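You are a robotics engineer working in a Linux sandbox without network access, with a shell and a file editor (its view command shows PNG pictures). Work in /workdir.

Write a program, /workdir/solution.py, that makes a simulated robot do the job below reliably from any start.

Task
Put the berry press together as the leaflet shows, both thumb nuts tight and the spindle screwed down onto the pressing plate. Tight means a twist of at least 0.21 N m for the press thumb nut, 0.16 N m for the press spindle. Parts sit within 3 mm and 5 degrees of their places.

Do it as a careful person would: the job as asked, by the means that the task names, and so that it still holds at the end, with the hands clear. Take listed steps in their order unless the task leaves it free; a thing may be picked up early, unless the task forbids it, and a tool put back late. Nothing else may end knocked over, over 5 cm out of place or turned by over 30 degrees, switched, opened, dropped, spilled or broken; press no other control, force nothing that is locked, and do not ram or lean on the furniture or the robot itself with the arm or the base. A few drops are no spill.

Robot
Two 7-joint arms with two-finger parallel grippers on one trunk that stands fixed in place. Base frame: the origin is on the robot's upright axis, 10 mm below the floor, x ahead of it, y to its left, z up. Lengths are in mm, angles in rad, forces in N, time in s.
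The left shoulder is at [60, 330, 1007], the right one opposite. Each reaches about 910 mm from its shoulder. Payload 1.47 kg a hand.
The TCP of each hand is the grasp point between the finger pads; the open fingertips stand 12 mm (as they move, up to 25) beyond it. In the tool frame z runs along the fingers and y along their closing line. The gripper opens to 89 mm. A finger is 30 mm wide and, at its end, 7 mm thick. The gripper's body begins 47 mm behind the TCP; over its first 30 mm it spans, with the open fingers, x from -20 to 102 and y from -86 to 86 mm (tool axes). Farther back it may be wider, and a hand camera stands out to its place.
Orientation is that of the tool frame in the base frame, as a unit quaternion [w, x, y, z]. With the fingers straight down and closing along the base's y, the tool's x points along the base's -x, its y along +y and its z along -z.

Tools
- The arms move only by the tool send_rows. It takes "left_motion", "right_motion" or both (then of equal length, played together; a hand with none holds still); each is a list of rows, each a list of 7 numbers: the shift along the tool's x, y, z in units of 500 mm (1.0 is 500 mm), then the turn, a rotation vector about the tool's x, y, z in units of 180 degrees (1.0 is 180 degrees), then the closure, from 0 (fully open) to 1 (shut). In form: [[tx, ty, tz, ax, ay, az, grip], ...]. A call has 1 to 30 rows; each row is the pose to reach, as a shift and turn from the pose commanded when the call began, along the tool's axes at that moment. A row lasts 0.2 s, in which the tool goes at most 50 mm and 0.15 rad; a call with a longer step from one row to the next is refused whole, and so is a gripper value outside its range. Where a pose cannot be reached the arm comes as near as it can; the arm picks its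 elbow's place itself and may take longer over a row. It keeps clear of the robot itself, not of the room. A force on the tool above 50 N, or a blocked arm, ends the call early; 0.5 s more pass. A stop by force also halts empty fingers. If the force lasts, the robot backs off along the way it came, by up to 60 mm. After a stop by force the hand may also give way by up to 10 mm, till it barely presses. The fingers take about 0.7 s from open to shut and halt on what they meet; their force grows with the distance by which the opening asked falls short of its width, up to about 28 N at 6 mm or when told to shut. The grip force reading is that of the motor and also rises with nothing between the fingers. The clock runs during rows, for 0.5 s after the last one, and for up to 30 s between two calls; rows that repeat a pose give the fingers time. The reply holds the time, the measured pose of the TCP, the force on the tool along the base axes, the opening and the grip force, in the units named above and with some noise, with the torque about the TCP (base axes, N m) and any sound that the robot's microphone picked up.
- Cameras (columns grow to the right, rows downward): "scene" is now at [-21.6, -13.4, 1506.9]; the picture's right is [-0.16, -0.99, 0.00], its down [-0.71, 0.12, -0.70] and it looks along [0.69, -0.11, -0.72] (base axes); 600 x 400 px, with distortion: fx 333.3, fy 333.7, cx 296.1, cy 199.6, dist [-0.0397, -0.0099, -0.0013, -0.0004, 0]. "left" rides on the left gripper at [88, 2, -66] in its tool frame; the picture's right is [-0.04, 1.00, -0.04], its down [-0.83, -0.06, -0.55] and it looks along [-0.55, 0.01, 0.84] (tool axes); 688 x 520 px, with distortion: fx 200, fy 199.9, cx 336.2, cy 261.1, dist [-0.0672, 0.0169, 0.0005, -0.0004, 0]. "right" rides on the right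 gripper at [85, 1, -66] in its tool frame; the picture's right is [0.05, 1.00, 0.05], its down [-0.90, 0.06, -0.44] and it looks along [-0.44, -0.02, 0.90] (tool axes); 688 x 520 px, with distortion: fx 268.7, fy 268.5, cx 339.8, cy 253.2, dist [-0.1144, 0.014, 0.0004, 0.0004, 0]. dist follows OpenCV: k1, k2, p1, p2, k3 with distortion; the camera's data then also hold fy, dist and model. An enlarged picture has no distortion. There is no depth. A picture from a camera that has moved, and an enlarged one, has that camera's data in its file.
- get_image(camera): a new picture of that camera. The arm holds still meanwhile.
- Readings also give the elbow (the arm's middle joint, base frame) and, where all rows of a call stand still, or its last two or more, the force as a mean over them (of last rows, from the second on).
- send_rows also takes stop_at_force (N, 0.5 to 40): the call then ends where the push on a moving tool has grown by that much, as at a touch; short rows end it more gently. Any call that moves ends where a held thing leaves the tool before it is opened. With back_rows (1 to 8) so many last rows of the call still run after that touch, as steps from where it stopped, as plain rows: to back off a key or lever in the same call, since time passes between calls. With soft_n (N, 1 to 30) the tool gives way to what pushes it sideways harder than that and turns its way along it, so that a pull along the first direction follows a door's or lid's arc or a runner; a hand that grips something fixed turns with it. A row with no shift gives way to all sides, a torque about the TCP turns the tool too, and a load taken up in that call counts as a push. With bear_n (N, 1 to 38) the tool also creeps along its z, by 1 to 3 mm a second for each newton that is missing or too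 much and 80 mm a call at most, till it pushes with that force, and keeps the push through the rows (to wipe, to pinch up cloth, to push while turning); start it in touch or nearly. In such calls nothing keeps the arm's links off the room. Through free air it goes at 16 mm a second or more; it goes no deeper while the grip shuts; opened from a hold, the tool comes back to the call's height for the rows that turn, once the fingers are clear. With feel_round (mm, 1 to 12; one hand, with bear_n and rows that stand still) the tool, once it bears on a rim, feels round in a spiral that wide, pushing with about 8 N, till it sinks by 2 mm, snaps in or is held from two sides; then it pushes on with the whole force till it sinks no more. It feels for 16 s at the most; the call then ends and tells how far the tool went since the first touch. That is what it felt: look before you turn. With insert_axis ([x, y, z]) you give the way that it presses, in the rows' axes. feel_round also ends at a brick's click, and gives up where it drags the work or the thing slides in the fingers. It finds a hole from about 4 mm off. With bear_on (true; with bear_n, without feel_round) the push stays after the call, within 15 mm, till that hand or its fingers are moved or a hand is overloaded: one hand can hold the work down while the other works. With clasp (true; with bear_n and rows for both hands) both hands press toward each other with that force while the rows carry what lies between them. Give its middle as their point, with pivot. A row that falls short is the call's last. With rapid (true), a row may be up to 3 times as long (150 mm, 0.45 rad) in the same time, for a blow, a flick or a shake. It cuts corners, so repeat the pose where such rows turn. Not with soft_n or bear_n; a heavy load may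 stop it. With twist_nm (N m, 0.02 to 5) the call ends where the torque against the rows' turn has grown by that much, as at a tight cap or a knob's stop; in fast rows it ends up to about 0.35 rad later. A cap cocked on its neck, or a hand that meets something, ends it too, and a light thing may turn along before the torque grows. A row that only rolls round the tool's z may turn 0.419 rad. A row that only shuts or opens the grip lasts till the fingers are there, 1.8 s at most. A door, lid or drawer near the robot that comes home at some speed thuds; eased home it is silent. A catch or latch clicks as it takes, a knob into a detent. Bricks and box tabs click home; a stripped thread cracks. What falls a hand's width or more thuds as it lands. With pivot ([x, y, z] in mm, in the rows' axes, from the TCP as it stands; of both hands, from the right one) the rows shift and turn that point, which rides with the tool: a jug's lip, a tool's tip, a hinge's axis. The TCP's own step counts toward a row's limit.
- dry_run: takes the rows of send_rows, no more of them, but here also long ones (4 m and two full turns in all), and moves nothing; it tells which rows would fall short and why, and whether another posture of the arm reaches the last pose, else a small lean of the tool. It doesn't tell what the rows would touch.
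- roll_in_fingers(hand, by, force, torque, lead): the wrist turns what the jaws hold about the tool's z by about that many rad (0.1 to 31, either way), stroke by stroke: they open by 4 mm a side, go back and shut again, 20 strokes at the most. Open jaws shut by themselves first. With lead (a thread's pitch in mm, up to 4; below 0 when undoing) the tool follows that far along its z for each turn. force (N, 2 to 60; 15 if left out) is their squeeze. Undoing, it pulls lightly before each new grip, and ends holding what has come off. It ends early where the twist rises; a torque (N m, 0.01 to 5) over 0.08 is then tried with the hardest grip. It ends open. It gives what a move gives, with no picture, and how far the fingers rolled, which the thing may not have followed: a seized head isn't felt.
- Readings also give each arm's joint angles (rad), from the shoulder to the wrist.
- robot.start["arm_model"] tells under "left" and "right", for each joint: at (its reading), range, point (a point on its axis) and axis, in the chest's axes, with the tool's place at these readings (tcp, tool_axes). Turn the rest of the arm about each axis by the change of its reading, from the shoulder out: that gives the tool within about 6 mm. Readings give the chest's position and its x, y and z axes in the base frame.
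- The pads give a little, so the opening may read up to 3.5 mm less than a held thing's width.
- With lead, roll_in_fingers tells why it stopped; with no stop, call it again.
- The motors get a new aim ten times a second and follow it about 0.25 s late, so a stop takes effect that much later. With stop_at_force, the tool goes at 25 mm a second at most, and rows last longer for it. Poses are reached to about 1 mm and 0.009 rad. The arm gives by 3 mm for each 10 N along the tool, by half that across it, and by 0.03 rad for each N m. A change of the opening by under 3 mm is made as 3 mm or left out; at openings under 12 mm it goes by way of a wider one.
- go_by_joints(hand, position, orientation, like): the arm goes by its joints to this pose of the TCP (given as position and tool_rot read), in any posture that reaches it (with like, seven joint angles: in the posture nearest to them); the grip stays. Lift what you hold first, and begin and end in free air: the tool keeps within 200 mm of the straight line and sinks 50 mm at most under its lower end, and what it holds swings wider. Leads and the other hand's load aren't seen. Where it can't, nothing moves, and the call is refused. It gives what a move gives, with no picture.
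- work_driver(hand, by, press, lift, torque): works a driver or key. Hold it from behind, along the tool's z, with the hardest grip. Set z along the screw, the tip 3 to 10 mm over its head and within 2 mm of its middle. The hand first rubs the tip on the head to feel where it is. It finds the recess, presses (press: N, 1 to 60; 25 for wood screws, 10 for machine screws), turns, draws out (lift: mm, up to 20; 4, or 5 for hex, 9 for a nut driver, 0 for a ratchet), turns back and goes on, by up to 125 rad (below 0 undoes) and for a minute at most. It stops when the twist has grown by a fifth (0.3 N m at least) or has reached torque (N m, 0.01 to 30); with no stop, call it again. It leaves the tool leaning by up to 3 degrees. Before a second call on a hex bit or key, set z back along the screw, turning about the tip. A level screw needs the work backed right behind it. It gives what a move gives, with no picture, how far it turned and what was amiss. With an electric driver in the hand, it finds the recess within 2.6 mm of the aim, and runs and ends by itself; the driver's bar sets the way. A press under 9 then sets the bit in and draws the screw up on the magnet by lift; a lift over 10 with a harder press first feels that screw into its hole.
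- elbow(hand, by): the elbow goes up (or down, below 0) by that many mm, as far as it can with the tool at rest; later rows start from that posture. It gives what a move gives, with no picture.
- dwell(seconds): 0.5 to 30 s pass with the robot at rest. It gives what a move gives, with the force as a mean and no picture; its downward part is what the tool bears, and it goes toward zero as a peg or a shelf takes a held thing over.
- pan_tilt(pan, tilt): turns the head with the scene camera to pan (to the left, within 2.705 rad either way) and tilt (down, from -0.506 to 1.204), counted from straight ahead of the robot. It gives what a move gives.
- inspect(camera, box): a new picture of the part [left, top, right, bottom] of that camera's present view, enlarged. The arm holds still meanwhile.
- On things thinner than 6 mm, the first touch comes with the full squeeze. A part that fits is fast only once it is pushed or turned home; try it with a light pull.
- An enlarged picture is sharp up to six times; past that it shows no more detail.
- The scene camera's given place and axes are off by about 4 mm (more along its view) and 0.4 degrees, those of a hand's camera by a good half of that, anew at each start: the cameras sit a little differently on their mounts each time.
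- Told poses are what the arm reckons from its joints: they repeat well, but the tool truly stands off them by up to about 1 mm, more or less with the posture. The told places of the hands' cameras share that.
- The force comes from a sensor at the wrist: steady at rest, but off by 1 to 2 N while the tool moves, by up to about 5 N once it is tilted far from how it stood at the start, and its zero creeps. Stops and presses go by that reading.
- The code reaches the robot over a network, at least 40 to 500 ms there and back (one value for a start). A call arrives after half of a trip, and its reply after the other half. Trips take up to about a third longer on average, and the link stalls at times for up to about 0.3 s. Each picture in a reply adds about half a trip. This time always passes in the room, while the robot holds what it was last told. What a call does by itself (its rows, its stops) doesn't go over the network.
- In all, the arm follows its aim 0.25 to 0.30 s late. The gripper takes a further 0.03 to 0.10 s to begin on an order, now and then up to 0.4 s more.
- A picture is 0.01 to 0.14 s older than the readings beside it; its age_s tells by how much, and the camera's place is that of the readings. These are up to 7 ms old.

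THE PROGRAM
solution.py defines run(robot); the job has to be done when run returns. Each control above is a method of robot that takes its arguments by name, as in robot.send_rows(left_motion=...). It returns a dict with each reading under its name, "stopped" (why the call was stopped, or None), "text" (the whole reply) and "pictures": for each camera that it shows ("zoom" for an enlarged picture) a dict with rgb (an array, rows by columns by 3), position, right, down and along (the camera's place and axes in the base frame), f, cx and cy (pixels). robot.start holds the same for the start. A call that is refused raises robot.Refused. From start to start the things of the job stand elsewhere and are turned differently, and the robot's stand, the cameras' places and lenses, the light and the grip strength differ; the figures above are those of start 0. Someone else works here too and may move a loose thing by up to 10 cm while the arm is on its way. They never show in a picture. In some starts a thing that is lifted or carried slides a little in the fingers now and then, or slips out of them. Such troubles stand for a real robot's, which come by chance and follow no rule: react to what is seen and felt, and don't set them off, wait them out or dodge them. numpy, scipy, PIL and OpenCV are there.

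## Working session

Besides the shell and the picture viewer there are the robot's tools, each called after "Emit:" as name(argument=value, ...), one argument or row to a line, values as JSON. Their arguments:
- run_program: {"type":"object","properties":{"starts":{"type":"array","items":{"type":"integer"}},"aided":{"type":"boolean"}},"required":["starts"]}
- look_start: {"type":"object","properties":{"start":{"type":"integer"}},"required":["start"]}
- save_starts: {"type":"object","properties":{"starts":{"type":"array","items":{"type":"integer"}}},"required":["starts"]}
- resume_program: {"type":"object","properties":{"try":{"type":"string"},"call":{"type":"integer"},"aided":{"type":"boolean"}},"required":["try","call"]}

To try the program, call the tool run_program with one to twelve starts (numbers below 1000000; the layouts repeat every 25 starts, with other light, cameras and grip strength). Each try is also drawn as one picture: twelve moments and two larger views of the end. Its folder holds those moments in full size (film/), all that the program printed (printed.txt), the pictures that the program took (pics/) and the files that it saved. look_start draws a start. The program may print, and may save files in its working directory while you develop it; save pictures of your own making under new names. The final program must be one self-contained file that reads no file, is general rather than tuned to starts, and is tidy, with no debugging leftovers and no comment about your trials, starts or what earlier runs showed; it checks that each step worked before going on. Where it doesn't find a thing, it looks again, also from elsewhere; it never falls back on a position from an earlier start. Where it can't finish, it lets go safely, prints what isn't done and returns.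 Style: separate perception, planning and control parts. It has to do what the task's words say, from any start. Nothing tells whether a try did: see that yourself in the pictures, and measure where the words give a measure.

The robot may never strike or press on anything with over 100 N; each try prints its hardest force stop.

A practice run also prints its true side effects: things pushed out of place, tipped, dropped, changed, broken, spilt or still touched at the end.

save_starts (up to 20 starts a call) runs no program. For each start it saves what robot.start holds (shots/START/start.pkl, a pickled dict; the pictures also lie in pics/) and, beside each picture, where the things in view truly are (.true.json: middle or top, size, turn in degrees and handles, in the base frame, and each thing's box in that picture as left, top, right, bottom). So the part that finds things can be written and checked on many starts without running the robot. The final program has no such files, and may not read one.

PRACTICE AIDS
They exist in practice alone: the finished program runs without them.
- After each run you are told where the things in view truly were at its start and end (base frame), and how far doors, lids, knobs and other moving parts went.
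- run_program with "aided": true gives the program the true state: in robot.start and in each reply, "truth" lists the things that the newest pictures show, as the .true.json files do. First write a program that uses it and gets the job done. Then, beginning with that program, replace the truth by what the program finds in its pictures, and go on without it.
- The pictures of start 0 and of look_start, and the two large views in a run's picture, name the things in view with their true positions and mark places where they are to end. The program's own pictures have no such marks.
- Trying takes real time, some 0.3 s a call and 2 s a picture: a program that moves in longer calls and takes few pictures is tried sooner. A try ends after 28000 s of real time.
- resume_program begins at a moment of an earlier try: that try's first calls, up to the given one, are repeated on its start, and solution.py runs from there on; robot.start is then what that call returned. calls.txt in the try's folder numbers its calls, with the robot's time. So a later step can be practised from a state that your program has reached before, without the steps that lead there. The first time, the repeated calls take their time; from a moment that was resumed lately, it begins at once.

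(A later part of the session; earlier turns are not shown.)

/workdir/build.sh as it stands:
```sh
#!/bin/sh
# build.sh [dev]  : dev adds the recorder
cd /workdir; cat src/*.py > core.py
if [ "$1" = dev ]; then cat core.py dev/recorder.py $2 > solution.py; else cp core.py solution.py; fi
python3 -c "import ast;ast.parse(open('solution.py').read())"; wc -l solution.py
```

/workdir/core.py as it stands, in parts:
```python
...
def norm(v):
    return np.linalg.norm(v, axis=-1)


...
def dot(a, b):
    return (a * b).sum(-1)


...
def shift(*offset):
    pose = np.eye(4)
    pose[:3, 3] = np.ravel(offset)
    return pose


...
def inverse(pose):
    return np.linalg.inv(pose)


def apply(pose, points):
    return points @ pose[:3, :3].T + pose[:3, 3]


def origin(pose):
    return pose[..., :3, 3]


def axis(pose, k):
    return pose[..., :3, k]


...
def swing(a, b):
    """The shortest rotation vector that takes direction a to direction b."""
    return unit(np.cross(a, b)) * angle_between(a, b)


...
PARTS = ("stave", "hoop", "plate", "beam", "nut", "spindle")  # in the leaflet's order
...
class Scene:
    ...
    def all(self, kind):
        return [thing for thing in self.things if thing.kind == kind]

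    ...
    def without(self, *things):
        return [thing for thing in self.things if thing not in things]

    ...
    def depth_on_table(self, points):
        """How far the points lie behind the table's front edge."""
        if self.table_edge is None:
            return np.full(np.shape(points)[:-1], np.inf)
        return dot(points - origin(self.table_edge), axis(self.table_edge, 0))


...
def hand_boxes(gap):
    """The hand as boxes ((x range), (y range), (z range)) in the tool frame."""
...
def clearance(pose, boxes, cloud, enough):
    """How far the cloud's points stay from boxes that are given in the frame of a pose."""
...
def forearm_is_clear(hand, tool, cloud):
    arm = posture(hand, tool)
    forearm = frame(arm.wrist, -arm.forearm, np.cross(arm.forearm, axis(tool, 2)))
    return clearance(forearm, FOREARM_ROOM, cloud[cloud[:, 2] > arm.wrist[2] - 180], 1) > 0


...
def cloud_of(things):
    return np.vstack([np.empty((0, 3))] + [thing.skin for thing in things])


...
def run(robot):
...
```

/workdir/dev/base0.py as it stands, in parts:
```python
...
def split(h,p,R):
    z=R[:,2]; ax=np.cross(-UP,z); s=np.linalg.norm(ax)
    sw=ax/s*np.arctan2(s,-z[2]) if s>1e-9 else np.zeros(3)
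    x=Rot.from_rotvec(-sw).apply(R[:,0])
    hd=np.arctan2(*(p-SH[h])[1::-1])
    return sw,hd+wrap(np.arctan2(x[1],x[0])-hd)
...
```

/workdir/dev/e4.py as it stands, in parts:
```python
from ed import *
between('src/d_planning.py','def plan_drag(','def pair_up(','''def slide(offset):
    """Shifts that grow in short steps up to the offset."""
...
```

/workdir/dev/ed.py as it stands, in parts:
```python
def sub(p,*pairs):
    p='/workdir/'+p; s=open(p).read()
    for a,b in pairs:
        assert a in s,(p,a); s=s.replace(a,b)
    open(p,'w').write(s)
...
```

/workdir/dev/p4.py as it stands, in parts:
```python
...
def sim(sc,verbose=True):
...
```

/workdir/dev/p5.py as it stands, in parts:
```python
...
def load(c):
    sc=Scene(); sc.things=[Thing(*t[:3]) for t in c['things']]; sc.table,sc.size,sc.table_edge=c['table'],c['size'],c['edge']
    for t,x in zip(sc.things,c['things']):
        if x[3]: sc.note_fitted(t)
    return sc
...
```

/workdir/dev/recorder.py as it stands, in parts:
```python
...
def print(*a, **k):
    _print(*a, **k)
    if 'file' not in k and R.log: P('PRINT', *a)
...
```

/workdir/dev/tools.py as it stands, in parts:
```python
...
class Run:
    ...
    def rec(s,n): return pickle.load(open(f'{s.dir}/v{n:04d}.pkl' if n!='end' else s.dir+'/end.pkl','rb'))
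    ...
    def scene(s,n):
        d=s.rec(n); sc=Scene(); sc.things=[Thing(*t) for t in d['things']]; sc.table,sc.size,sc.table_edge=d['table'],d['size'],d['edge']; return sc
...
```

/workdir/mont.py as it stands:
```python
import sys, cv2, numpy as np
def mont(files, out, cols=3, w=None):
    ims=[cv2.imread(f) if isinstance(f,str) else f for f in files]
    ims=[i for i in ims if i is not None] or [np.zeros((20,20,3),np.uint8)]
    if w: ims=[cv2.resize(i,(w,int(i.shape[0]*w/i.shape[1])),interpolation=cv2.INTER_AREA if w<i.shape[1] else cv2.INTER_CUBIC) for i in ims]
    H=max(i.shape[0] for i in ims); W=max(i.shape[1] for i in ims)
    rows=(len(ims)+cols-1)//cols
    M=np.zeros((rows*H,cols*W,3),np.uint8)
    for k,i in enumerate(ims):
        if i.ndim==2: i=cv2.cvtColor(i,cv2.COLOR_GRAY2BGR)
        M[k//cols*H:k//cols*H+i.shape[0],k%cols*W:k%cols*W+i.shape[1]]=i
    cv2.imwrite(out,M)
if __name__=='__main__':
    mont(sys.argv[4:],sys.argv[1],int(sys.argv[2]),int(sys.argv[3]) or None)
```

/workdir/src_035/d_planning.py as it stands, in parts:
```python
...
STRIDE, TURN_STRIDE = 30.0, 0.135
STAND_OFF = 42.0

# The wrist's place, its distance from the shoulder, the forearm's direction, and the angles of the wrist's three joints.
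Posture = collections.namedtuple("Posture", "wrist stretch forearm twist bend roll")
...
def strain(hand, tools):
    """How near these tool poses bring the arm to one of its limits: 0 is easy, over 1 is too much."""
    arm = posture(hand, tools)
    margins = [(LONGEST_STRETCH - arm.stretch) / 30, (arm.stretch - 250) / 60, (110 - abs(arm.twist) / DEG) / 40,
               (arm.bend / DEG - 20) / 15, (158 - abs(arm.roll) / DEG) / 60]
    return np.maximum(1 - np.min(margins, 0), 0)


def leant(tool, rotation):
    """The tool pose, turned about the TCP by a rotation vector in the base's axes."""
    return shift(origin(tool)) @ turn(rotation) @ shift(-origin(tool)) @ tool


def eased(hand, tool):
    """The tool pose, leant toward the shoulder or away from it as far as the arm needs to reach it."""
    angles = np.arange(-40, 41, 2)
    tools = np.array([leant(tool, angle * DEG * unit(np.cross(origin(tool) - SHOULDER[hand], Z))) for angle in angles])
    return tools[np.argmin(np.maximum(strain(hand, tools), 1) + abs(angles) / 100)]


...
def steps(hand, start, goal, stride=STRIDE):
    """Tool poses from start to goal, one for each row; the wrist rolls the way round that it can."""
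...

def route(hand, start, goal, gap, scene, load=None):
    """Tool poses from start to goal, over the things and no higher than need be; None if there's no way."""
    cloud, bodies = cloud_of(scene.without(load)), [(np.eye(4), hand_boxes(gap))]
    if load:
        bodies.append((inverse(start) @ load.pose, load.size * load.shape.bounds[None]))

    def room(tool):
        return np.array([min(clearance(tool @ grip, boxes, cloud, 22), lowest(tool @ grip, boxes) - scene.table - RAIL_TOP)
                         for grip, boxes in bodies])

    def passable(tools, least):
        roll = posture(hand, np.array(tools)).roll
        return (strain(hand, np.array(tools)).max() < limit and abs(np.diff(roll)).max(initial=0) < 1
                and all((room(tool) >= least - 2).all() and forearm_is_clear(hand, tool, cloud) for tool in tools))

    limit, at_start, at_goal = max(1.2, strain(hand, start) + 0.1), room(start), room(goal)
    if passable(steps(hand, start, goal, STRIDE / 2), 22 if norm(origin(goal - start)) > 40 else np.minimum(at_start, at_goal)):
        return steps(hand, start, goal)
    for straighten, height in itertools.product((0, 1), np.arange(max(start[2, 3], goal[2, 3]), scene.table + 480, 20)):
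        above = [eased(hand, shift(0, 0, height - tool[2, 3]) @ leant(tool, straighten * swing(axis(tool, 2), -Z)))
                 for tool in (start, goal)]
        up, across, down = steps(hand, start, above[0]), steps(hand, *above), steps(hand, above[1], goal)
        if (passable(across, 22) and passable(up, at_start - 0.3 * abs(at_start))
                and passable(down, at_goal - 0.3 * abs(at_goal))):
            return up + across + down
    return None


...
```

View /workdir/runs/036_start317/film.png

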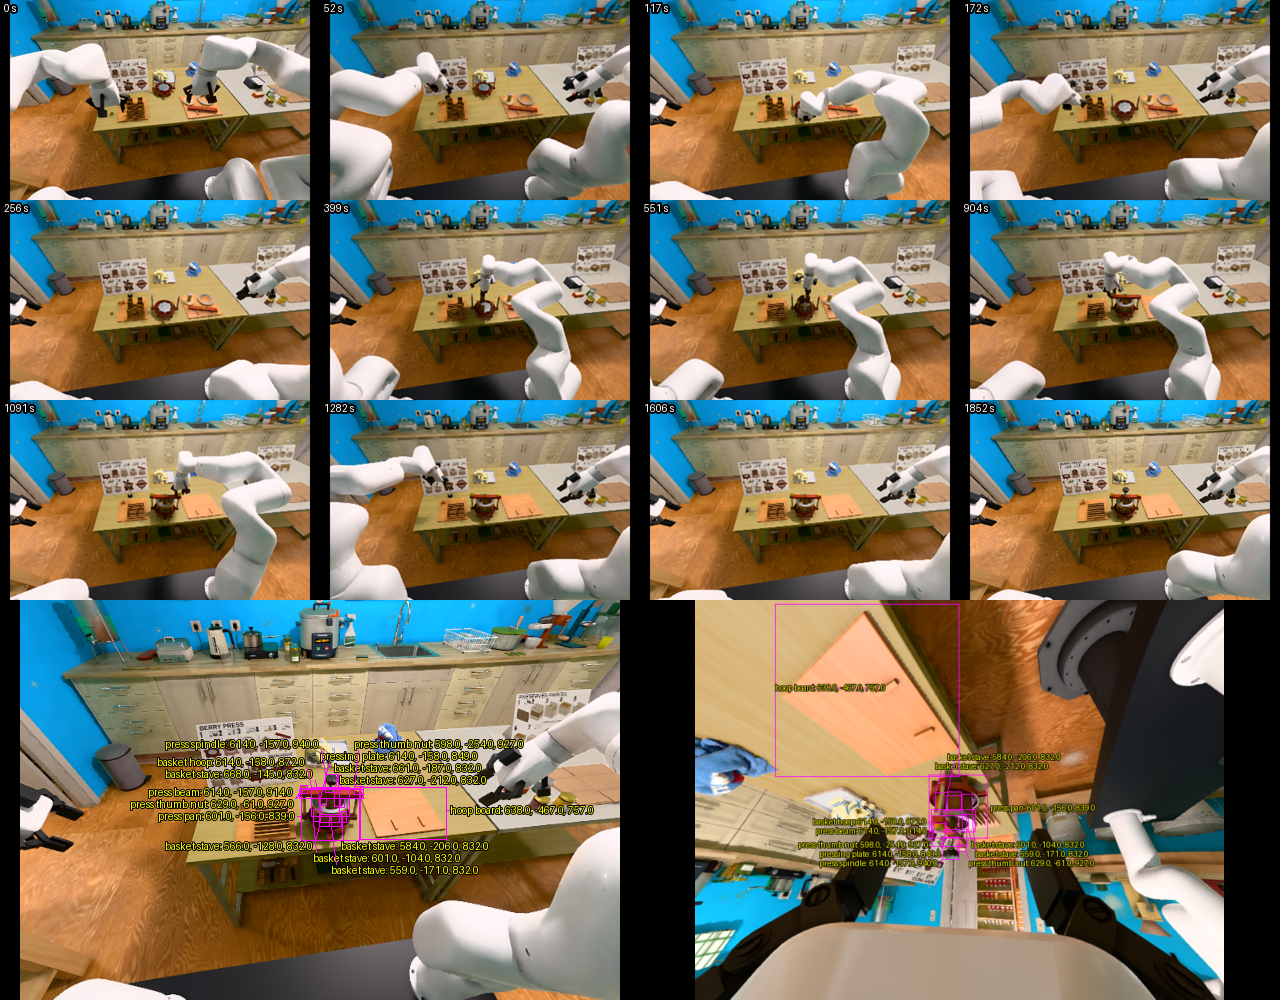

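```bash
cd /workdir && grep -n -B2 -A1 "left the tool" runs/027_start79/log.txt | head -8 | cut -c1-330; cd dev; cat > t16.py <<'E'
from tools import *
import re
for name in '026_start61 027_start77 027_start79 027_start84 027_start87 030_start14 030_start24 032_start202 032_start214 032_start217 034_start211 034_start213 034_start215 034_start216'.split():
    r=Run(name); kinds=re.findall(r'the (\w+) slipped out of the \w+ hand; looking',open(r.dir+'/printed.txt').read())
    recs={}
    for n in r.ns:
        d=r.rec(n); recs[n]=(d['where'],d['point'],d['things'],d['edge'],d['table'])
    prev=None
    for n in r.ns:
        w,pt,things,edge,table=recs[n]
        if 'recover>find' in w and 'recover>find' not in (prev or ''):
            nxt=next((m for m in r.ns if m>n and 'take>measure' in recs[m][0]),None)
            last=max(m for m in r.ns if m<n and 'take>measure' in recs[m][0])
            dep=lambda p: dot(p-origin(edge),axis(edge,0))
            print(name,kinds,'from',recs[last][1][:2],'lost at',pt[:2],f'depth {dep(pt):.0f}','->',nxt and (recs[nxt][1]-pt)[:2])
        prev=w
for d in sorted(glob.glob('../runs/034_*')+glob.glob('../runs/032_*')):
    r=Run(d[8:]); n=next(n for n in r.ns if 'take>measure' in r.rec(n)['where']); sc=r.scene(n)
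    print(d[-3:],' '.join(f"{k} {min([sc.depth_on_table(t.middle if k!='pan' else origin(t.pose)) for t in sc.all(k)] or [0]):.0f}" for k in ('pan',)+tuple(PARTS)),end=' | ' )
E
python3 t16.py
```

```text
515-[335 676s]     send_rows right 2  [593.1, -417.2, 780.0] F [0.7, 0.2, 0.3] gap 30.8 j567 [0.169, 0.7, 1.162]   
516-[336 678s]     send_rows right 7 {'stop_at_force': 10} [592.8, -417.0, 809.5] F [0.2, 0.1, -3.6] gap 30.8 j567 [0.148, 0.768, 1.176]   
517:[337 680s]     send_rows right 20  [593.1, -416.7, 903.4] F [0.0, 0.3, 0.3] gap 0.0 j567 [0.093, 0.99, 1.215]  stopped in row 4 (right hand): the held thing left the tool; the commanded pose is now the measured one 
518-[337 680s] PRINT the beam slipped out of the right hand; looking again
--
621-[387 794s]     send_rows left 9 {'stop_at_force': 5} [584.6, 155.6, 794.1] F [-0.5, -0.2, 1.5] gap 44.1 j567 [0.222, 0.778, 1.834]   
622-[388 796s]     send_rows left 2  [584.3, 155.6, 793.7] F [-0.6, -0.3, 1.5] gap 26.9 j567 [0.222, 0.778, 1.833]   
623:[389 798s]     send_rows left 7 {'stop_at_force': 10} [584.3, 156.4, 823.5] F [-0.7, -0.2, 1.3] gap 0.0 j567 [0.197, 0.841, 1.848]  stopped in row 7 (left hand): the held thing left the tool; the commanded pose is now the measured one 
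026_start61 ['stave'] from [574.6  47.3] lost at [574.7  46. ] depth 72 -> [0.1 0.6]
027_start77 ['stave'] from [548.8 140.9] lost at [ 626.5 -115.3] depth 117 -> [ 26.1 276.1]
027_start77 ['stave'] from [607.8 178.8] lost at [629.9 308.4] depth 145 -> [-66.7  59.5]
027_start79 ['beam', 'nut'] from [ 592.1 -418. ] lost at [ 593.2 -416.7] depth 79 -> [ 10.7 680.9]
027_start79 ['beam', 'nut'] from [584.2 153.9] lost at [584.3 155. ] depth 113 -> [ 41.3 188.3]
027_start79 ['beam', 'nut'] from [611.9 383.8] lost at [608.8 146.1] depth 137 -> None
027_start84 ['nut'] from [683.6 375. ] lost at [658.8 338.2] depth 141 -> [ -18.3 -202.9]
027_start84 ['nut'] from [598.6 155. ] lost at [639.8 155.1] depth 119 -> [-26.9 220.3]
027_start84 ['nut'] from [639.8 155.2] lost at [639.5 155.5] depth 119 -> [ 0.5 -0.6]
027_start84 ['nut'] from [639.8 155.2] lost at [639.9 154.9] depth 120 -> [0.1 0. ]
027_start84 ['nut'] from [640. 155.] lost at [639.4 154.9] depth 119 -> [0.5 0.6]
027_start84 ['nut'] from [640. 155.] lost at [639.9 155. ] depth 120 -> [-0.   0.4]
027_start84 ['nut'] from [640. 155.] lost at [640.  155.2] depth 120 -> [-0.1  0.2]
027_start84 ['nut'] from [639.9 155.4] lost at [640.  155.9] depth 120 -> [-0.2 -0.2]
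027_start84 ['nut'] from [639.7 155.7] lost at [639.3 155.3] depth 119 -> [0.3 0.5]
027_start84 ['nut'] from [639.6 155.8] lost at [639.4 155.6] depth 119 -> [0.2 0.2]
027_start84 ['nut'] from [639.6 155.8] lost at [618.3  57.5] depth 97 -> None
027_start87 ['stave'] from [587.1  71.2] lost at [591.1  72.6] depth 78 -> [ 79.5 -13. ]
027_start87 ['stave'] from [670.7  59.6] lost at [671.1  58.7] depth 159 -> [-49.8 -72.7]
027_start87 ['stave'] from [685.3 144.5] lost at [685.7 143.7] depth 164 -> [61.3 30.5]
030_start14 ['stave', 'plate', 'nut'] from [ 638.7 -104.7] lost at [ 638. -105.] depth 158 -> [0.3 0.2]
030_start14 ['stave', 'plate', 'nut'] from [ 575. -543.] lost at [ 557.2 -415. ] depth 144 -> [174.5 -31.7]
030_start14 ['stave', 'plate', 'nut'] from [ 731.7 -446.7] lost at [675.   52.5] depth 160 -> [7.6 6.4]
030_start14 ['stave', 'plate', 'nut'] from [724.  103.7] lost at [723.  102.9] depth 197 -> [-52.3   8.2]
030_start14 ['stave', 'plate', 'nut'] from [670.7 111.2] lost at [671.3 111.5] depth 144 -> [-1.4 -0.5]
030_start14 ['stave', 'plate', 'nut'] from [ 542.7 -275.5] lost at [ 542.6 -276.2] depth 101 -> None
030_start24 ['plate'] from [ 594.6 -577.7] lost at [ 594.5 -579. ] depth 212 -> [-0.4  0.1]
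032_start202 ['stave', 'plate', 'plate'] from [603.2 240. ] lost at [601.9 239.9] depth 115 -> [-42.3  -2.8]
032_start202 ['stave', 'plate', 'plate'] from [ 734.2 -278.9] lost at [ 733.8 -277.8] depth 215 -> [  5.5 -95.7]
032_start202 ['stave', 'plate', 'plate'] from [ 739.2 -373.4] lost at [ 739.4 -373.9] depth 214 -> [ 1.9 -1.8]
032_start202 ['stave', 'plate', 'plate'] from [ 741.3 -375.7] lost at [ 743.7 -376.7] depth 219 -> [-2.4  1.9]
032_start214 ['stave', 'plate', 'spindle'] from [596.4 -96.3] lost at [596.6 -95.9] depth 117 -> [ 83.7 -17.4]
032_start214 ['stave', 'plate', 'spindle'] from [ 573.5 -542.5] lost at [ 574.2 -542.1] depth 189 -> [ 0.3 -1.4]
032_start214 ['stave', 'plate', 'spindle'] from [771.  -23.8] lost at [766.2  -5.8] depth 264 -> None
032_start217 ['stave'] from [575.8 110.1] lost at [575.9 109.3] depth 76 -> [-0.2  0.6]
032_start217 ['stave'] from [666.4 268.4] lost at [668.6 269.4] depth 165 -> [4.8 0.5]
034_start211 ['stave'] from [618.1  41.3] lost at [ 631.5 -100.3] depth 146 -> [-22.5  61.6]
034_start213 ['spindle'] from [676.2 317.6] lost at [678.9 315.4] depth 219 -> [-3.2 -0.9]
034_start215 ['nut'] from [578.2 189.5] lost at [569.9  84. ] depth 67 -> [ 70.3 126.1]
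034_start216 ['stave', 'nut'] from [590.7 116.5] lost at [624.7  -1.1] depth 99 -> [-6.6 38.1]
034_start216 ['stave', 'nut'] from [618.2  37. ] lost at [619.1  38.1] depth 93 -> [-31.7  -8.2]
034_start216 ['stave', 'nut'] from [574.6 294.8] lost at [575.  294.5] depth 52 -> [14.2 -6.6]
034_start216 ['stave', 'nut'] from [589.2 287.9] lost at [611.6 140.5] depth 87 -> [146.7 219.6]
200 pan 104 stave 71 hoop 210 plate 250 beam 92 nut 69 spindle 133 | 201 pan 96 stave 76 hoop 233 plate 239 beam 117 nut 138 spindle 280 | 202 pan 101 stave 56 hoop 212 plate 215 beam 87 nut 84 spindle 191 | 203 pan 124 stave 58 hoop 210 plate 212 beam 76 nut 71 spindle 37 | 204 pan 106 stave 72 hoop 214 plate 216 beam 77 nut 143 spindle 82 | 205 pan 99 stave 75 hoop 198 plate 246 beam 72 nut 52 spindle 268 | 206 pan 95 stave 72 hoop 214 plate 233 beam 109 nut 158 spindle 65 | 207 pan 102 stave 57 hoop 226 plate 180 beam 108 nut 106 spindle 68 | 208 pan 120 stave 66 hoop 222 plate 222 beam 79 nut 52 spindle 43 | 209 pan 96 stave 77 hoop 225 plate 250 beam 79 nut 119 spindle 224 | 214 pan 96 stave 74 hoop 203 plate 189 beam 91 nut 106 spindle 279 | 217 pan 113 stave 76 hoop 194 plate 193 beam 86 nut 135 spindle 256 | 210 pan 105 stave 74 hoop 210 plate 196 beam 69 nut 65 spindle 245 | 211 pan 112 stave 74 hoop 210 plate 212 beam 59 nut 56 spindle 122 | 212 pan 105 stave 76 hoop 221 plate 225 beam 77 nut 166 spindle 122 | 213 pan 104 stave 72 hoop 216 plate 217 beam 102 nut 118 spindle 217 | 215 pan 120 stave 75 hoop 192 plate 193 beam 67 nut 59 spindle 249 | 216 pan 104 stave 59 hoop 239 plate 219 beam 124 nut 52 spindle 62 | 218 pan 118 stave 77 hoop 220 plate 223 beam 62 nut 122 spindle 266 | 219 pan 101 stave 77 hoop 210 plate 205 beam 91 nut 97 spindle 214 | 220 pan 109 stave 67 hoop 230 plate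 233 beam 95 nut 172 spindle 348 | 221 pan 108 stave 73 hoop 220 plate 208 beam 85 nut 43 spindle 261 | 222 pan 101 stave 71 hoop 211 plate 235 beam 85 nut 92 spindle 168 | 224 pan 103 stave 55 hoop 225 plate 211 beam 89 nut 55 spindle 210 | 
```

```bash
cd /workdir/dev && python3 - <<'E'
from ed import *
sub('src/d_planning.py',
("STAND_OFF = 42.0\n","STAND_OFF = 42.0\nEDGE_MARGIN = 160.0\n"),
('''def route(hand, start, goal, gap, scene, load=None):
''','''def ways_inboard(hand, start, load, scene):
    """Level ways that take a load away from the table's edge, so that it is carried well over the top; the longest first."""
    wanted = EDGE_MARGIN - scene.depth_on_table(load.middle) if load else 0
    for length, rise in itertools.product(np.arange(max(wanted, 0), 20, -25), (10, 28)):
        raised = shift(rise * Z) @ start
        yield [raised] + steps(hand, raised, shift(length * axis(scene.table_edge, 0)) @ raised, STRIDE / 2)


def route(hand, start, goal, gap, scene, load=None):
'''),
('''    limit, at_start, at_goal = max(1.2, strain(hand, start) + 0.1), room(start), room(goal)
    if passable(steps(hand, start, goal, STRIDE / 2), 22 if norm(origin(goal - start)) > 40 else np.minimum(at_start, at_goal)):
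        return steps(hand, start, goal)
    for straighten, height in itertools.product((0, 1), np.arange(max(start[2, 3], goal[2, 3]), scene.table + 480, 20)):
        above = [eased(hand, shift(0, 0, height - tool[2, 3]) @ leant(tool, straighten * swing(axis(tool, 2), -Z)))
                 for tool in (start, goal)]
        up, across, down = steps(hand, start, above[0]), steps(hand, *above), steps(hand, above[1], goal)
        if (passable(across, 22) and passable(up, at_start - 0.3 * abs(at_start))
                and passable(down, at_goal - 0.3 * abs(at_goal))):
            return up + across + down
    return None
''','''    limit, at_goal = max(1.2, strain(hand, start) + 0.1), room(goal)
    least = 22 if norm(origin(goal - start)) > 40 else np.minimum(room(start), at_goal)
    if passable(steps(hand, start, goal, STRIDE / 2), least):
        return steps(hand, start, goal)
    for first in [way for way in ways_inboard(hand, start, load, scene) if passable(way, 22)][:1] + [[]]:
        foot = first[-1] if first else start
        at_foot = room(foot)
        for straighten, height in itertools.product((0, 1), np.arange(max(foot[2, 3], goal[2, 3]), scene.table + 480, 20)):
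            above = [eased(hand, shift(0, 0, height - tool[2, 3]) @ leant(tool, straighten * swing(axis(tool, 2), -Z)))
                     for tool in (foot, goal)]
            up, across, down = steps(hand, foot, above[0]), steps(hand, *above), steps(hand, above[1], goal)
            if (passable(across, 22) and passable(up, at_foot - 0.3 * abs(at_foot))
                    and passable(down, at_goal - 0.3 * abs(at_goal))):
                return first + up + across + down
    return None
'''))
E
cd .. && ./build.sh; cat dev/p4.py; grep -n "^RAIL_TOP\|BOARD_TOP,\|RAIL_TOP,.*=" src/b_shapes.py | head -3
```

```text
2037 solution.py
# kinematic dry run of the plans on surveyed scenes
from tools import *
import sys
def sim(sc,verbose=True):
    pose={h:waiting_pose(h,sc) for h in HANDS}; out=[]
    for kind in ("stave","hoop","plate","beam","nut","spindle"):
        for it in range(20):
            loose=[t for t in sc.all(kind) if t not in sc.fitted]
            if not loose: break
            t0=time.time()
            for thing,seat in pair_up(loose,sc.free_seats(kind),sc):
                m=plan_move(thing,seat,sc)
                if m: break
            if not m: out.append(f'{kind} FAIL'); thing.pose=seat.pose; sc.note_fitted(thing); continue
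            h=m.hand; T=thing.pose@m.grasp.pose
            o=[x for x in HANDS if x!=h][0]; bad=''
            if route(o,pose[o],waiting_pose(o,sc),40,sc) is None: bad+=' PARK!'
            pose[o]=waiting_pose(o,sc)
            if route(h,pose[h],stand_off(h,T,m.grasp,sc,thing),m.grasp.opening,sc) is None: bad+=' R1!'
            thing.pose=shift(30*Z)@thing.pose; G=m.seat.pose@m.twin@m.grasp.pose
            if route(h,shift(30*Z)@T,eased(h,shift((m.seat.depth+25)*Z)@G),m.grasp.width,sc,thing) is None: bad+=' R2!'
            thing.pose=m.seat.pose@m.twin; pose[h]=stand_off(h,G,m.grasp,sc,thing)
            if m.seat is seat: sc.note_fitted(thing)
            out.append(f"{kind[:2]}:{h[0]}{m.grasp.tilt}{'' if m.seat is seat else '(rest)'}{bad}"+(f'[{time.time()-t0:.0f}s]' if time.time()-t0>4 else ''))
        if kind in THREADS:
            for t in sc.all(kind): h,T,g=screwing_pose(t); out.append(f'screw {h[0]}{posture(h,T).stretch:.0f}')
    print(' '.join(out))
if __name__=='__main__':
  for d in sorted(glob.glob('../runs/019_*'))+['../runs/017_start1']:
    r=Run(d[8:]); sc=r.scene('end')
    ns=[n for n in r.ns if r.rec(n)['where'].endswith('survey>find>look_round')]; ns=ns[6:9]
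    sc.forget(*sc.all('nut'),*sc.all('spindle')); v=[r.view(n) for n in ns]
    for k in('spindle','nut'):
        f=search(v,sc,k,v[0].point,160,sc.lacks(k)); sc.things+=f
        for t in f: print('   ',desc(t,v[1].truth))
    print(d); t=time.time(); sim(sc); print(round(time.time()-t))
7:BOARD_TOP, RAIL_TOP, SOCKET_TOP = 12.0, 34.0, 47.0
101:    solids = [Prism(board, 0, BOARD_TOP - 0.5), *ring(16, 8, BOARD_TOP, SOCKET_TOP, shift(*SOCKET, 0), 6)]
105:        solids.append(Prism(rail, BOARD_TOP, RAIL_TOP))
```

```bash
cd /workdir && python3 - <<'E'
import re,glob,subprocess
fs=[]
for r in ('035_start300','035_start308','036_start317'):
    L=[l.split() for l in open(f'runs/{r}/calls.txt')]
    s=''.join({'send_rows':'s','inspect':'i'}.get(l[3],'x') for l in L)
    P=sorted(glob.glob(f'runs/{r}/pics/*_zoom.png'),key=lambda f:int(f.split('/')[-1].split('_')[0]))
    ks=[m.start() for m in re.finditer('iiis+is+is+i',s)]
    print(r,len(P),s.count('i'),[(L[k][0],L[k][1]) for k in ks])
    for k in ks[:-1]:
        i=s[:k].count('i'); fs+=P[i:i+3]
print(fs)
subprocess.run(['python3','mont.py','v/a.png','6','300']+fs)
E
```

```text
035_start300 178 178 [('12', '31.7'), ('411', '996.7'), ('471', '1255.1')]
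035_start308 187 187 [('13', '28.8'), ('461', '1003.0'), ('521', '1234.5')]
036_start317 215 215 [('12', '34.1'), ('442', '1231.2'), ('545', '1550.5'), ('606', '1826.5')]
['runs/035_start300/pics/016_zoom.png', 'runs/035_start300/pics/017_zoom.png', 'runs/035_start300/pics/018_zoom.png', 'runs/035_start300/pics/459_zoom.png', 'runs/035_start300/pics/460_zoom.png', 'runs/035_start300/pics/461_zoom.png', 'runs/035_start308/pics/016_zoom.png', 'runs/035_start308/pics/017_zoom.png', 'runs/035_start308/pics/018_zoom.png', 'runs/035_start308/pics/510_zoom.png', 'runs/035_start308/pics/511_zoom.png', 'runs/035_start308/pics/512_zoom.png', 'runs/036_start317/pics/016_zoom.png', 'runs/036_start317/pics/017_zoom.png', 'runs/036_start317/pics/018_zoom.png', 'runs/036_start317/pics/495_zoom.png', 'runs/036_start317/pics/496_zoom.png', 'runs/036_start317/pics/497_zoom.png', 'runs/036_start317/pics/602_zoom.png', 'runs/036_start317/pics/603_zoom.png', 'runs/036_start317/pics/604_zoom.png']
```

View /workdir/v/a.png

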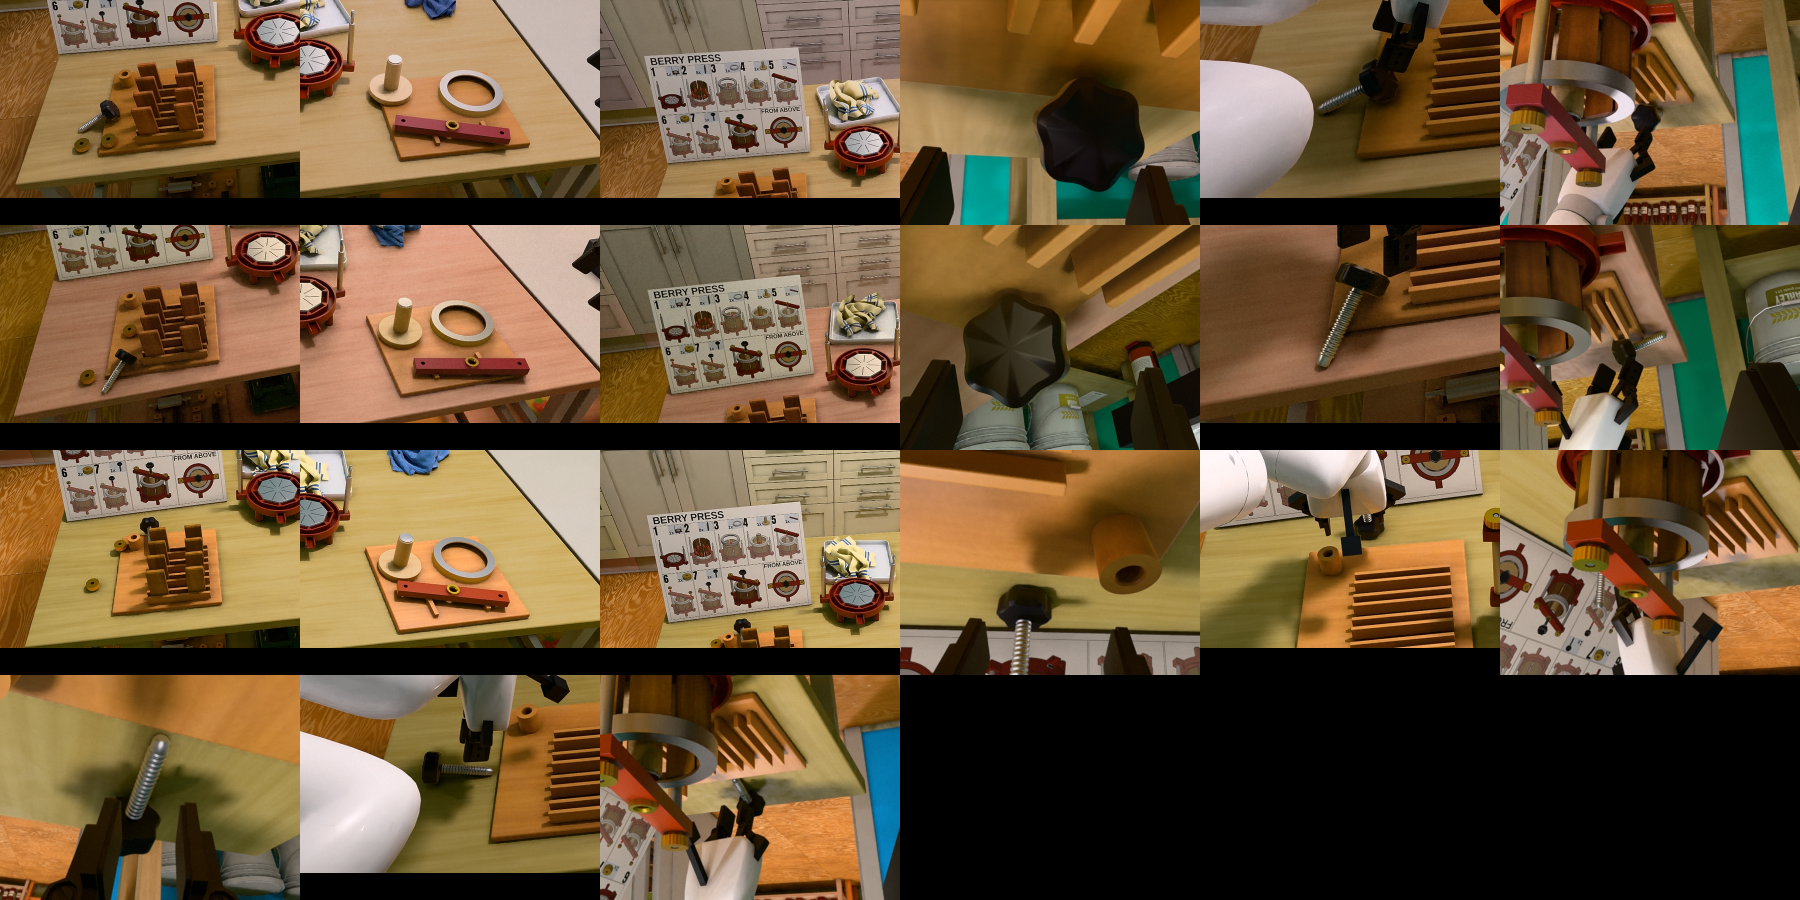

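```bash
cd /workdir/dev && cat > t17.py <<'E'
import p4
from p4 import *
plain=core.route
def spy(hand,start,goal,gap,scene,load=None):
    t0=time.time(); poses=plain(hand,start,goal,gap,scene,load)
    if load and poses:
        P=np.array([start]+poses); mid=np.array([apply(p@inverse(start),load.middle) for p in P])
        d=scene.depth_on_table(mid); low=mid[:,2]<mid[0,2]+29; step=norm(np.diff(origin(P),axis=0)).max()
        k=np.argmin(low) if not low.all() else 1
        log.append(f"{load.kind[:2]} {d[0]:.0f}>{d[k-1]:.0f}"+(' STEP' if step>45 else '')+(f' [{time.time()-t0:.0f}s]' if time.time()-t0>2 else ''))
    return poses
p4.route=spy
import io,contextlib
from multiprocessing import Pool
def one(d):
    global log; log=[]
    r=Run(d[8:]); n=next(n for n in r.ns if 'take>measure' in r.rec(n)['where']); o=io.StringIO()
    with contextlib.redirect_stdout(o): sim(r.scene(n))
    return d[-3:]+' '+('BAD '+o.getvalue() if '!' in o.getvalue() or 'FAIL' in o.getvalue() else '')+', '.join(log)
with Pool(4) as p: print('\n'.join(p.map(one,sorted(glob.glob('../runs/034_*')+glob.glob('../runs/032_*')))))
E
time OMP_NUM_THREADS=1 python3 t17.py
```

```text
200 st 204>204, st 160>160, st 115>160, st 204>205, st 160>160, st 71>160, st 115>116, st 71>72, ho 210>210, pl 250>251, be 92>160, nu 74>110, nu 69>69, sp 133>134
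201 st 119>119, st 160>160, st 202>203, st 202>202, st 160>160, st 77>78, st 76>76, st 102>160, st 77>78, ho 233>233, pl 239>239, be 117>160, nu 138>160, nu 150>150, sp 280>280, sp 125>125
202 st 203>203, st 204>204, st 117>117, st 73>110, st 160>160, st 117>118, st 160>160, st 56>57, ho 212>213, pl 215>216, be 87>160, nu 84>160, nu 250>250, sp 191>191
203 st 147>147, st 152>152, st 103>135, st 191>192, st 196>197, st 58>135, st 63>63, st 108>160, ho 210>210, pl 212>212, be 76>160, nu 71>110, nu 136>160, sp 37>37
204 st 115>115, st 159>159, st 201>201, st 72>110, st 158>158, st 115>116, st 72>110, st 202>202, ho 214>214, pl 216>217, be 77>160, nu 172>172, nu 143>143, sp 82>82
205 st 160>161, st 203>204, st 160>161, st 118>160, st 118>160, st 75>160, st 75>76, st 203>203, st 75>135, ho 198>198, pl 246>246, be 72>160, nu 140>160, nu 52>160, sp 268>268
206 st 198>199, st 157>157, st 115>116, st 114>114, st 156>156, st 197>198, st 72>73, st 73>74, ho 214>214, pl 233>233, be 109>160, nu 201>201, nu 158>158, sp 65>66
207 st 202>203, st 118>119, st 160>160, st 159>159, st 201>202, st 117>160, st 75>110, st 57>58, ho 226>226, pl 180>180, be 108>160, nu 196>196, nu 106>160, sp 68>68
208 st 157>157, st 199>200, st 201>202, st 112>113, st 68>110, st 155>155, st 66>66, st 91>160, st 68>110, ho 222>222, pl 222>222, be 79>160, nu 52>85, nu 156>156, sp 43>44
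209 st 203>203, st 119>119, st 203>203, st 77>110, st 161>162, st 161>161, st 119>120, st 77>78, ho 225>225, pl 250>250, be 79>160, nu 119>160, nu 261>261, sp 224>224
214 st 202>203, st 117>117, st 203>203, st 160>160, st 74>160, st 159>160, st 116>116, st 92>160, st 160>160, ho 203>203, pl 189>189, be 91>160, nu 201>201, nu 106>135, sp 279>279
217 st 160>160, st 118>119, st 202>203, st 161>161, st 203>204, st 77>77, st 76>77, st 119>160, ho 194>194, pl 193>193, be 86>160, nu 135>160, nu 241>242, sp 256>256, sp 125>125
210 st 129>129, st 210>210, st 197>197, st 88>135, st 170>170, st 115>116, st 156>156, st 74>75, ho 210>210, pl 196>196, be 69>160, nu 65>65, nu 90>160, sp 245>245
211 st 160>161, st 160>160, st 203>204, st 74>74, st 203>204, st 75>75, st 117>118, st 117>160, ho 210>210, pl 212>212, be 59>160, nu 56>56, nu 153>153, sp 122>122
212 st 161>161, st 119>119, st 204>205, st 76>110, st 203>205, st 77>77, st 119>119, st 161>162, ho 221>221, pl 225>225, be 77>160, nu 225>226, nu 166>166, sp 122>122
213 st 198>198, st 75>75, st 156>156, st 201>201, st 118>118, st 114>115, st 159>159, st 72>73, ho 216>216, pl 217>217, be 102>160, nu 118>160, nu 249>249, sp 217>217
215 st 159>159, st 203>204, st 201>202, st 119>120, st 161>161, st 75>110, st 100>100, st 76>160, st 75>110, ho 192>192, pl 193>193, be 67>160, nu 133>160, nu 59>110, sp 249>250
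216 st 191>191, st 154>154, st 198>199, st 59>59, st 103>103, st 110>111, st 147>147, st 66>67, ho 239>239, pl 219>221, be 124>160, nu 52>160, nu 236>236, sp 62>62
218 st 205>206, st 162>162, st 77>78, st 163>163, st 120>160, st 205>206, st 121>121, st 78>110, ho 220>220, pl 223>224, be 62>160, nu 122>160, nu 203>203, sp 266>266
219 st 119>119, st 161>161, st 203>203, st 161>161, st 77>160, st 203>203, st 118>118, st 96>160, st 77>78, ho 210>210, pl 205>206, be 91>160, nu 97>160, nu 120>160, sp 214>214
220 st 201>201, st 156>156, st 157>157, st 67>67, st 112>113, st 113>160, st 201>201, st 68>68, ho 230>230, pl 233>234, be 95>160, nu 172>172, nu 277>277, sp 348>349
221 st 202>203, st 160>160, st 159>160, st 203>203, st 92>92, st 74>74, st 117>160, st 73>73, st 97>160, st 74>160, ho 220>220, pl 208>208, be 85>160, nu 161>161, nu 43>110, sp 261>261
222 st 202>203, st 203>203, st 115>115, st 71>110, st 159>159, st 158>158, st 115>116, st 72>73, ho 211>211, pl 235>236, be 85>160, nu 244>245, nu 92>92, sp 168>168
224 st 199>200, st 115>115, st 157>158, st 73>110, st 97>160, st 55>160, st 158>158, st 200>200, ho 225>225, pl 211>211, be 89>160, nu 265>265, nu 55>55, sp 210>210
real	2m46.809s
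user	5m12.935s
sys	0m7.671s
```

```bash
cd /workdir/dev && cat > t18.py <<'E'
import p4,io,contextlib
from p4 import *
plain=core.route
def spy(hand,start,goal,gap,scene,load=None):
    if load and load.kind in('spindle','nut') and scene.depth_on_table(load.middle)<85:
        cloud=cloud_of(scene.without(load)); s=f'{load.kind} depth {scene.depth_on_table(load.middle):.0f} z {axis(start,2)}'
        for rise in (28,55):
            T=[shift(rise*Z+l*axis(scene.table_edge,0))@start for l in (0,40,80)]
            s+=f' | rise {rise}: strain {strain(hand,np.array(T))} room {np.array([clearance(t,hand_boxes(gap),cloud,22) for t in T])} fa {[int(forearm_is_clear(hand,t,cloud)) for t in T]}'
        log.append(s)
    return [goal]
p4.route=spy
from multiprocessing import Pool
def one(d):
    global log; log=[]
    r=Run(d); n=next(n for n in r.ns if 'take>measure' in r.rec(n)['where'])
    with contextlib.redirect_stdout(io.StringIO()): sim(r.scene(n))
    return '\n'.join(log)
with Pool(4) as p: print('\n'.join(p.map(one,['032_start203','032_start206','032_start207','032_start208','034_start211','034_start224'])))
E
OMP_NUM_THREADS=1 python3 t18.py
```

```text
nut depth 71 z [ 0.3  0.3 -0.9] | rise 28: strain [0.2 1.  1.9] room [22. 22. 22.] fa [1, 1, 1] | rise 55: strain [0.2 1.1 1.9] room [22. 22. 22.] fa [1, 1, 1]
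spindle depth 37 z [-0.4  0.1 -0.9] | rise 28: strain [0.  0.7 2. ] room [22. 22. 22.] fa [1, 1, 1] | rise 55: strain [0.  0.8 2.1] room [22. 22. 22.] fa [1, 1, 1]
spindle depth 65 z [-0.4  0.4 -0.8] | rise 28: strain [0.3 1.6 2.9] room [22. 22. 22.] fa [1, 1, 1] | rise 55: strain [0.4 1.7 3. ] room [22. 22. 22.] fa [1, 1, 1]
spindle depth 68 z [-0.4 -0.  -0.9] | rise 28: strain [0.  0.3 1.6] room [22. 22. 22.] fa [1, 1, 1] | rise 55: strain [0.  0.4 1.7] room [22. 22. 22.] fa [1, 1, 1]
nut depth 52 z [ 0.1  0.2 -1. ] | rise 28: strain [0.3 1.1 2. ] room [22. 22. 22.] fa [1, 1, 1] | rise 55: strain [0.3 1.2 2. ] room [22. 22. 22.] fa [1, 1, 1]
spindle depth 43 z [-0.5  0.3 -0.8] | rise 28: strain [0.6 1.8 3.1] room [22. 22. 22.] fa [1, 1, 1] | rise 55: strain [0.7 1.9 3.2] room [22. 22. 22.] fa [1, 1, 1]
nut depth 56 z [ 0.   0.1 -1. ] | rise 28: strain [0.6 1.5 2.4] room [22. 22. 22.] fa [1, 1, 1] | rise 55: strain [0.7 1.6 2.5] room [22. 22. 22.] fa [1, 1, 1]
nut depth 55 z [-0.  0. -1.] | rise 28: strain [0.9 1.8 2.6] room [22. 22. 22.] fa [1, 1, 1] | rise 55: strain [1.  1.9 2.7] room [22. 22. 22.] fa [1, 1, 1]
```

```bash
cd /workdir/dev && python3 - <<'E'
from ed import *
sub('src/d_planning.py',
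("steps(hand, raised, shift(length * axis(scene.table_edge, 0)) @ raised, STRIDE / 2)","steps(hand, raised, eased(hand, shift(length * axis(scene.table_edge, 0)) @ raised), STRIDE / 2)"))
E
cd .. && ./build.sh && awk 'length>128{print FILENAME": "FNR": "length}' solution.py; cd dev; sed -i "s/^        log.append(f\"{load.kind\[:2\]} {d/        if load.kind in ('beam','nut','spindle') and d[0]<140 or step>45 or time.time()-t0>2: log.append(f\"{load.kind[:2]} {d/" t17.py; time OMP_NUM_THREADS=1 python3 t17.py | tr '\n' '|'
```

```text
2037 solution.py
200 be 92>160, nu 74>110, nu 69>69, sp 133>134|201 be 117>160, nu 138>160, sp 125>125|202 be 87>160, nu 84>160|203 be 76>160, nu 71>163, nu 136>160, sp 37>37|204 be 77>160, sp 82>82|205 be 72>160, nu 140>160, nu 52>160|206 be 109>160, sp 65>66|207 be 108>160, nu 106>160, sp 68>68|208 be 79>160, nu 52>164, sp 43>44|209 be 79>160, nu 119>160|214 be 91>160, nu 106>161|217 be 86>160, nu 135>160, sp 125>125|210 be 69>160, nu 65>111, nu 90>160|211 be 59>160, nu 56>112, sp 122>122|212 be 77>160, sp 122>122|213 be 102>160, nu 118>160|215 be 67>160, nu 133>160, nu 59>163|216 be 124>160, nu 52>160, sp 62>62|218 be 62>160, nu 122>160|219 be 91>160, nu 97>160, nu 120>160|220 be 95>160|221 be 85>160, nu 43>162|222 be 85>160, nu 92>92|224 be 89>160, nu 55>138|
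real	2m45.411s
user	5m9.867s
sys	0m7.816s
```

```bash
cd /workdir && ./build.sh && rm -rf src_037 && cp -r src src_037; ls runs | tail -1
```

```text
2037 solution.py
036_start323
```

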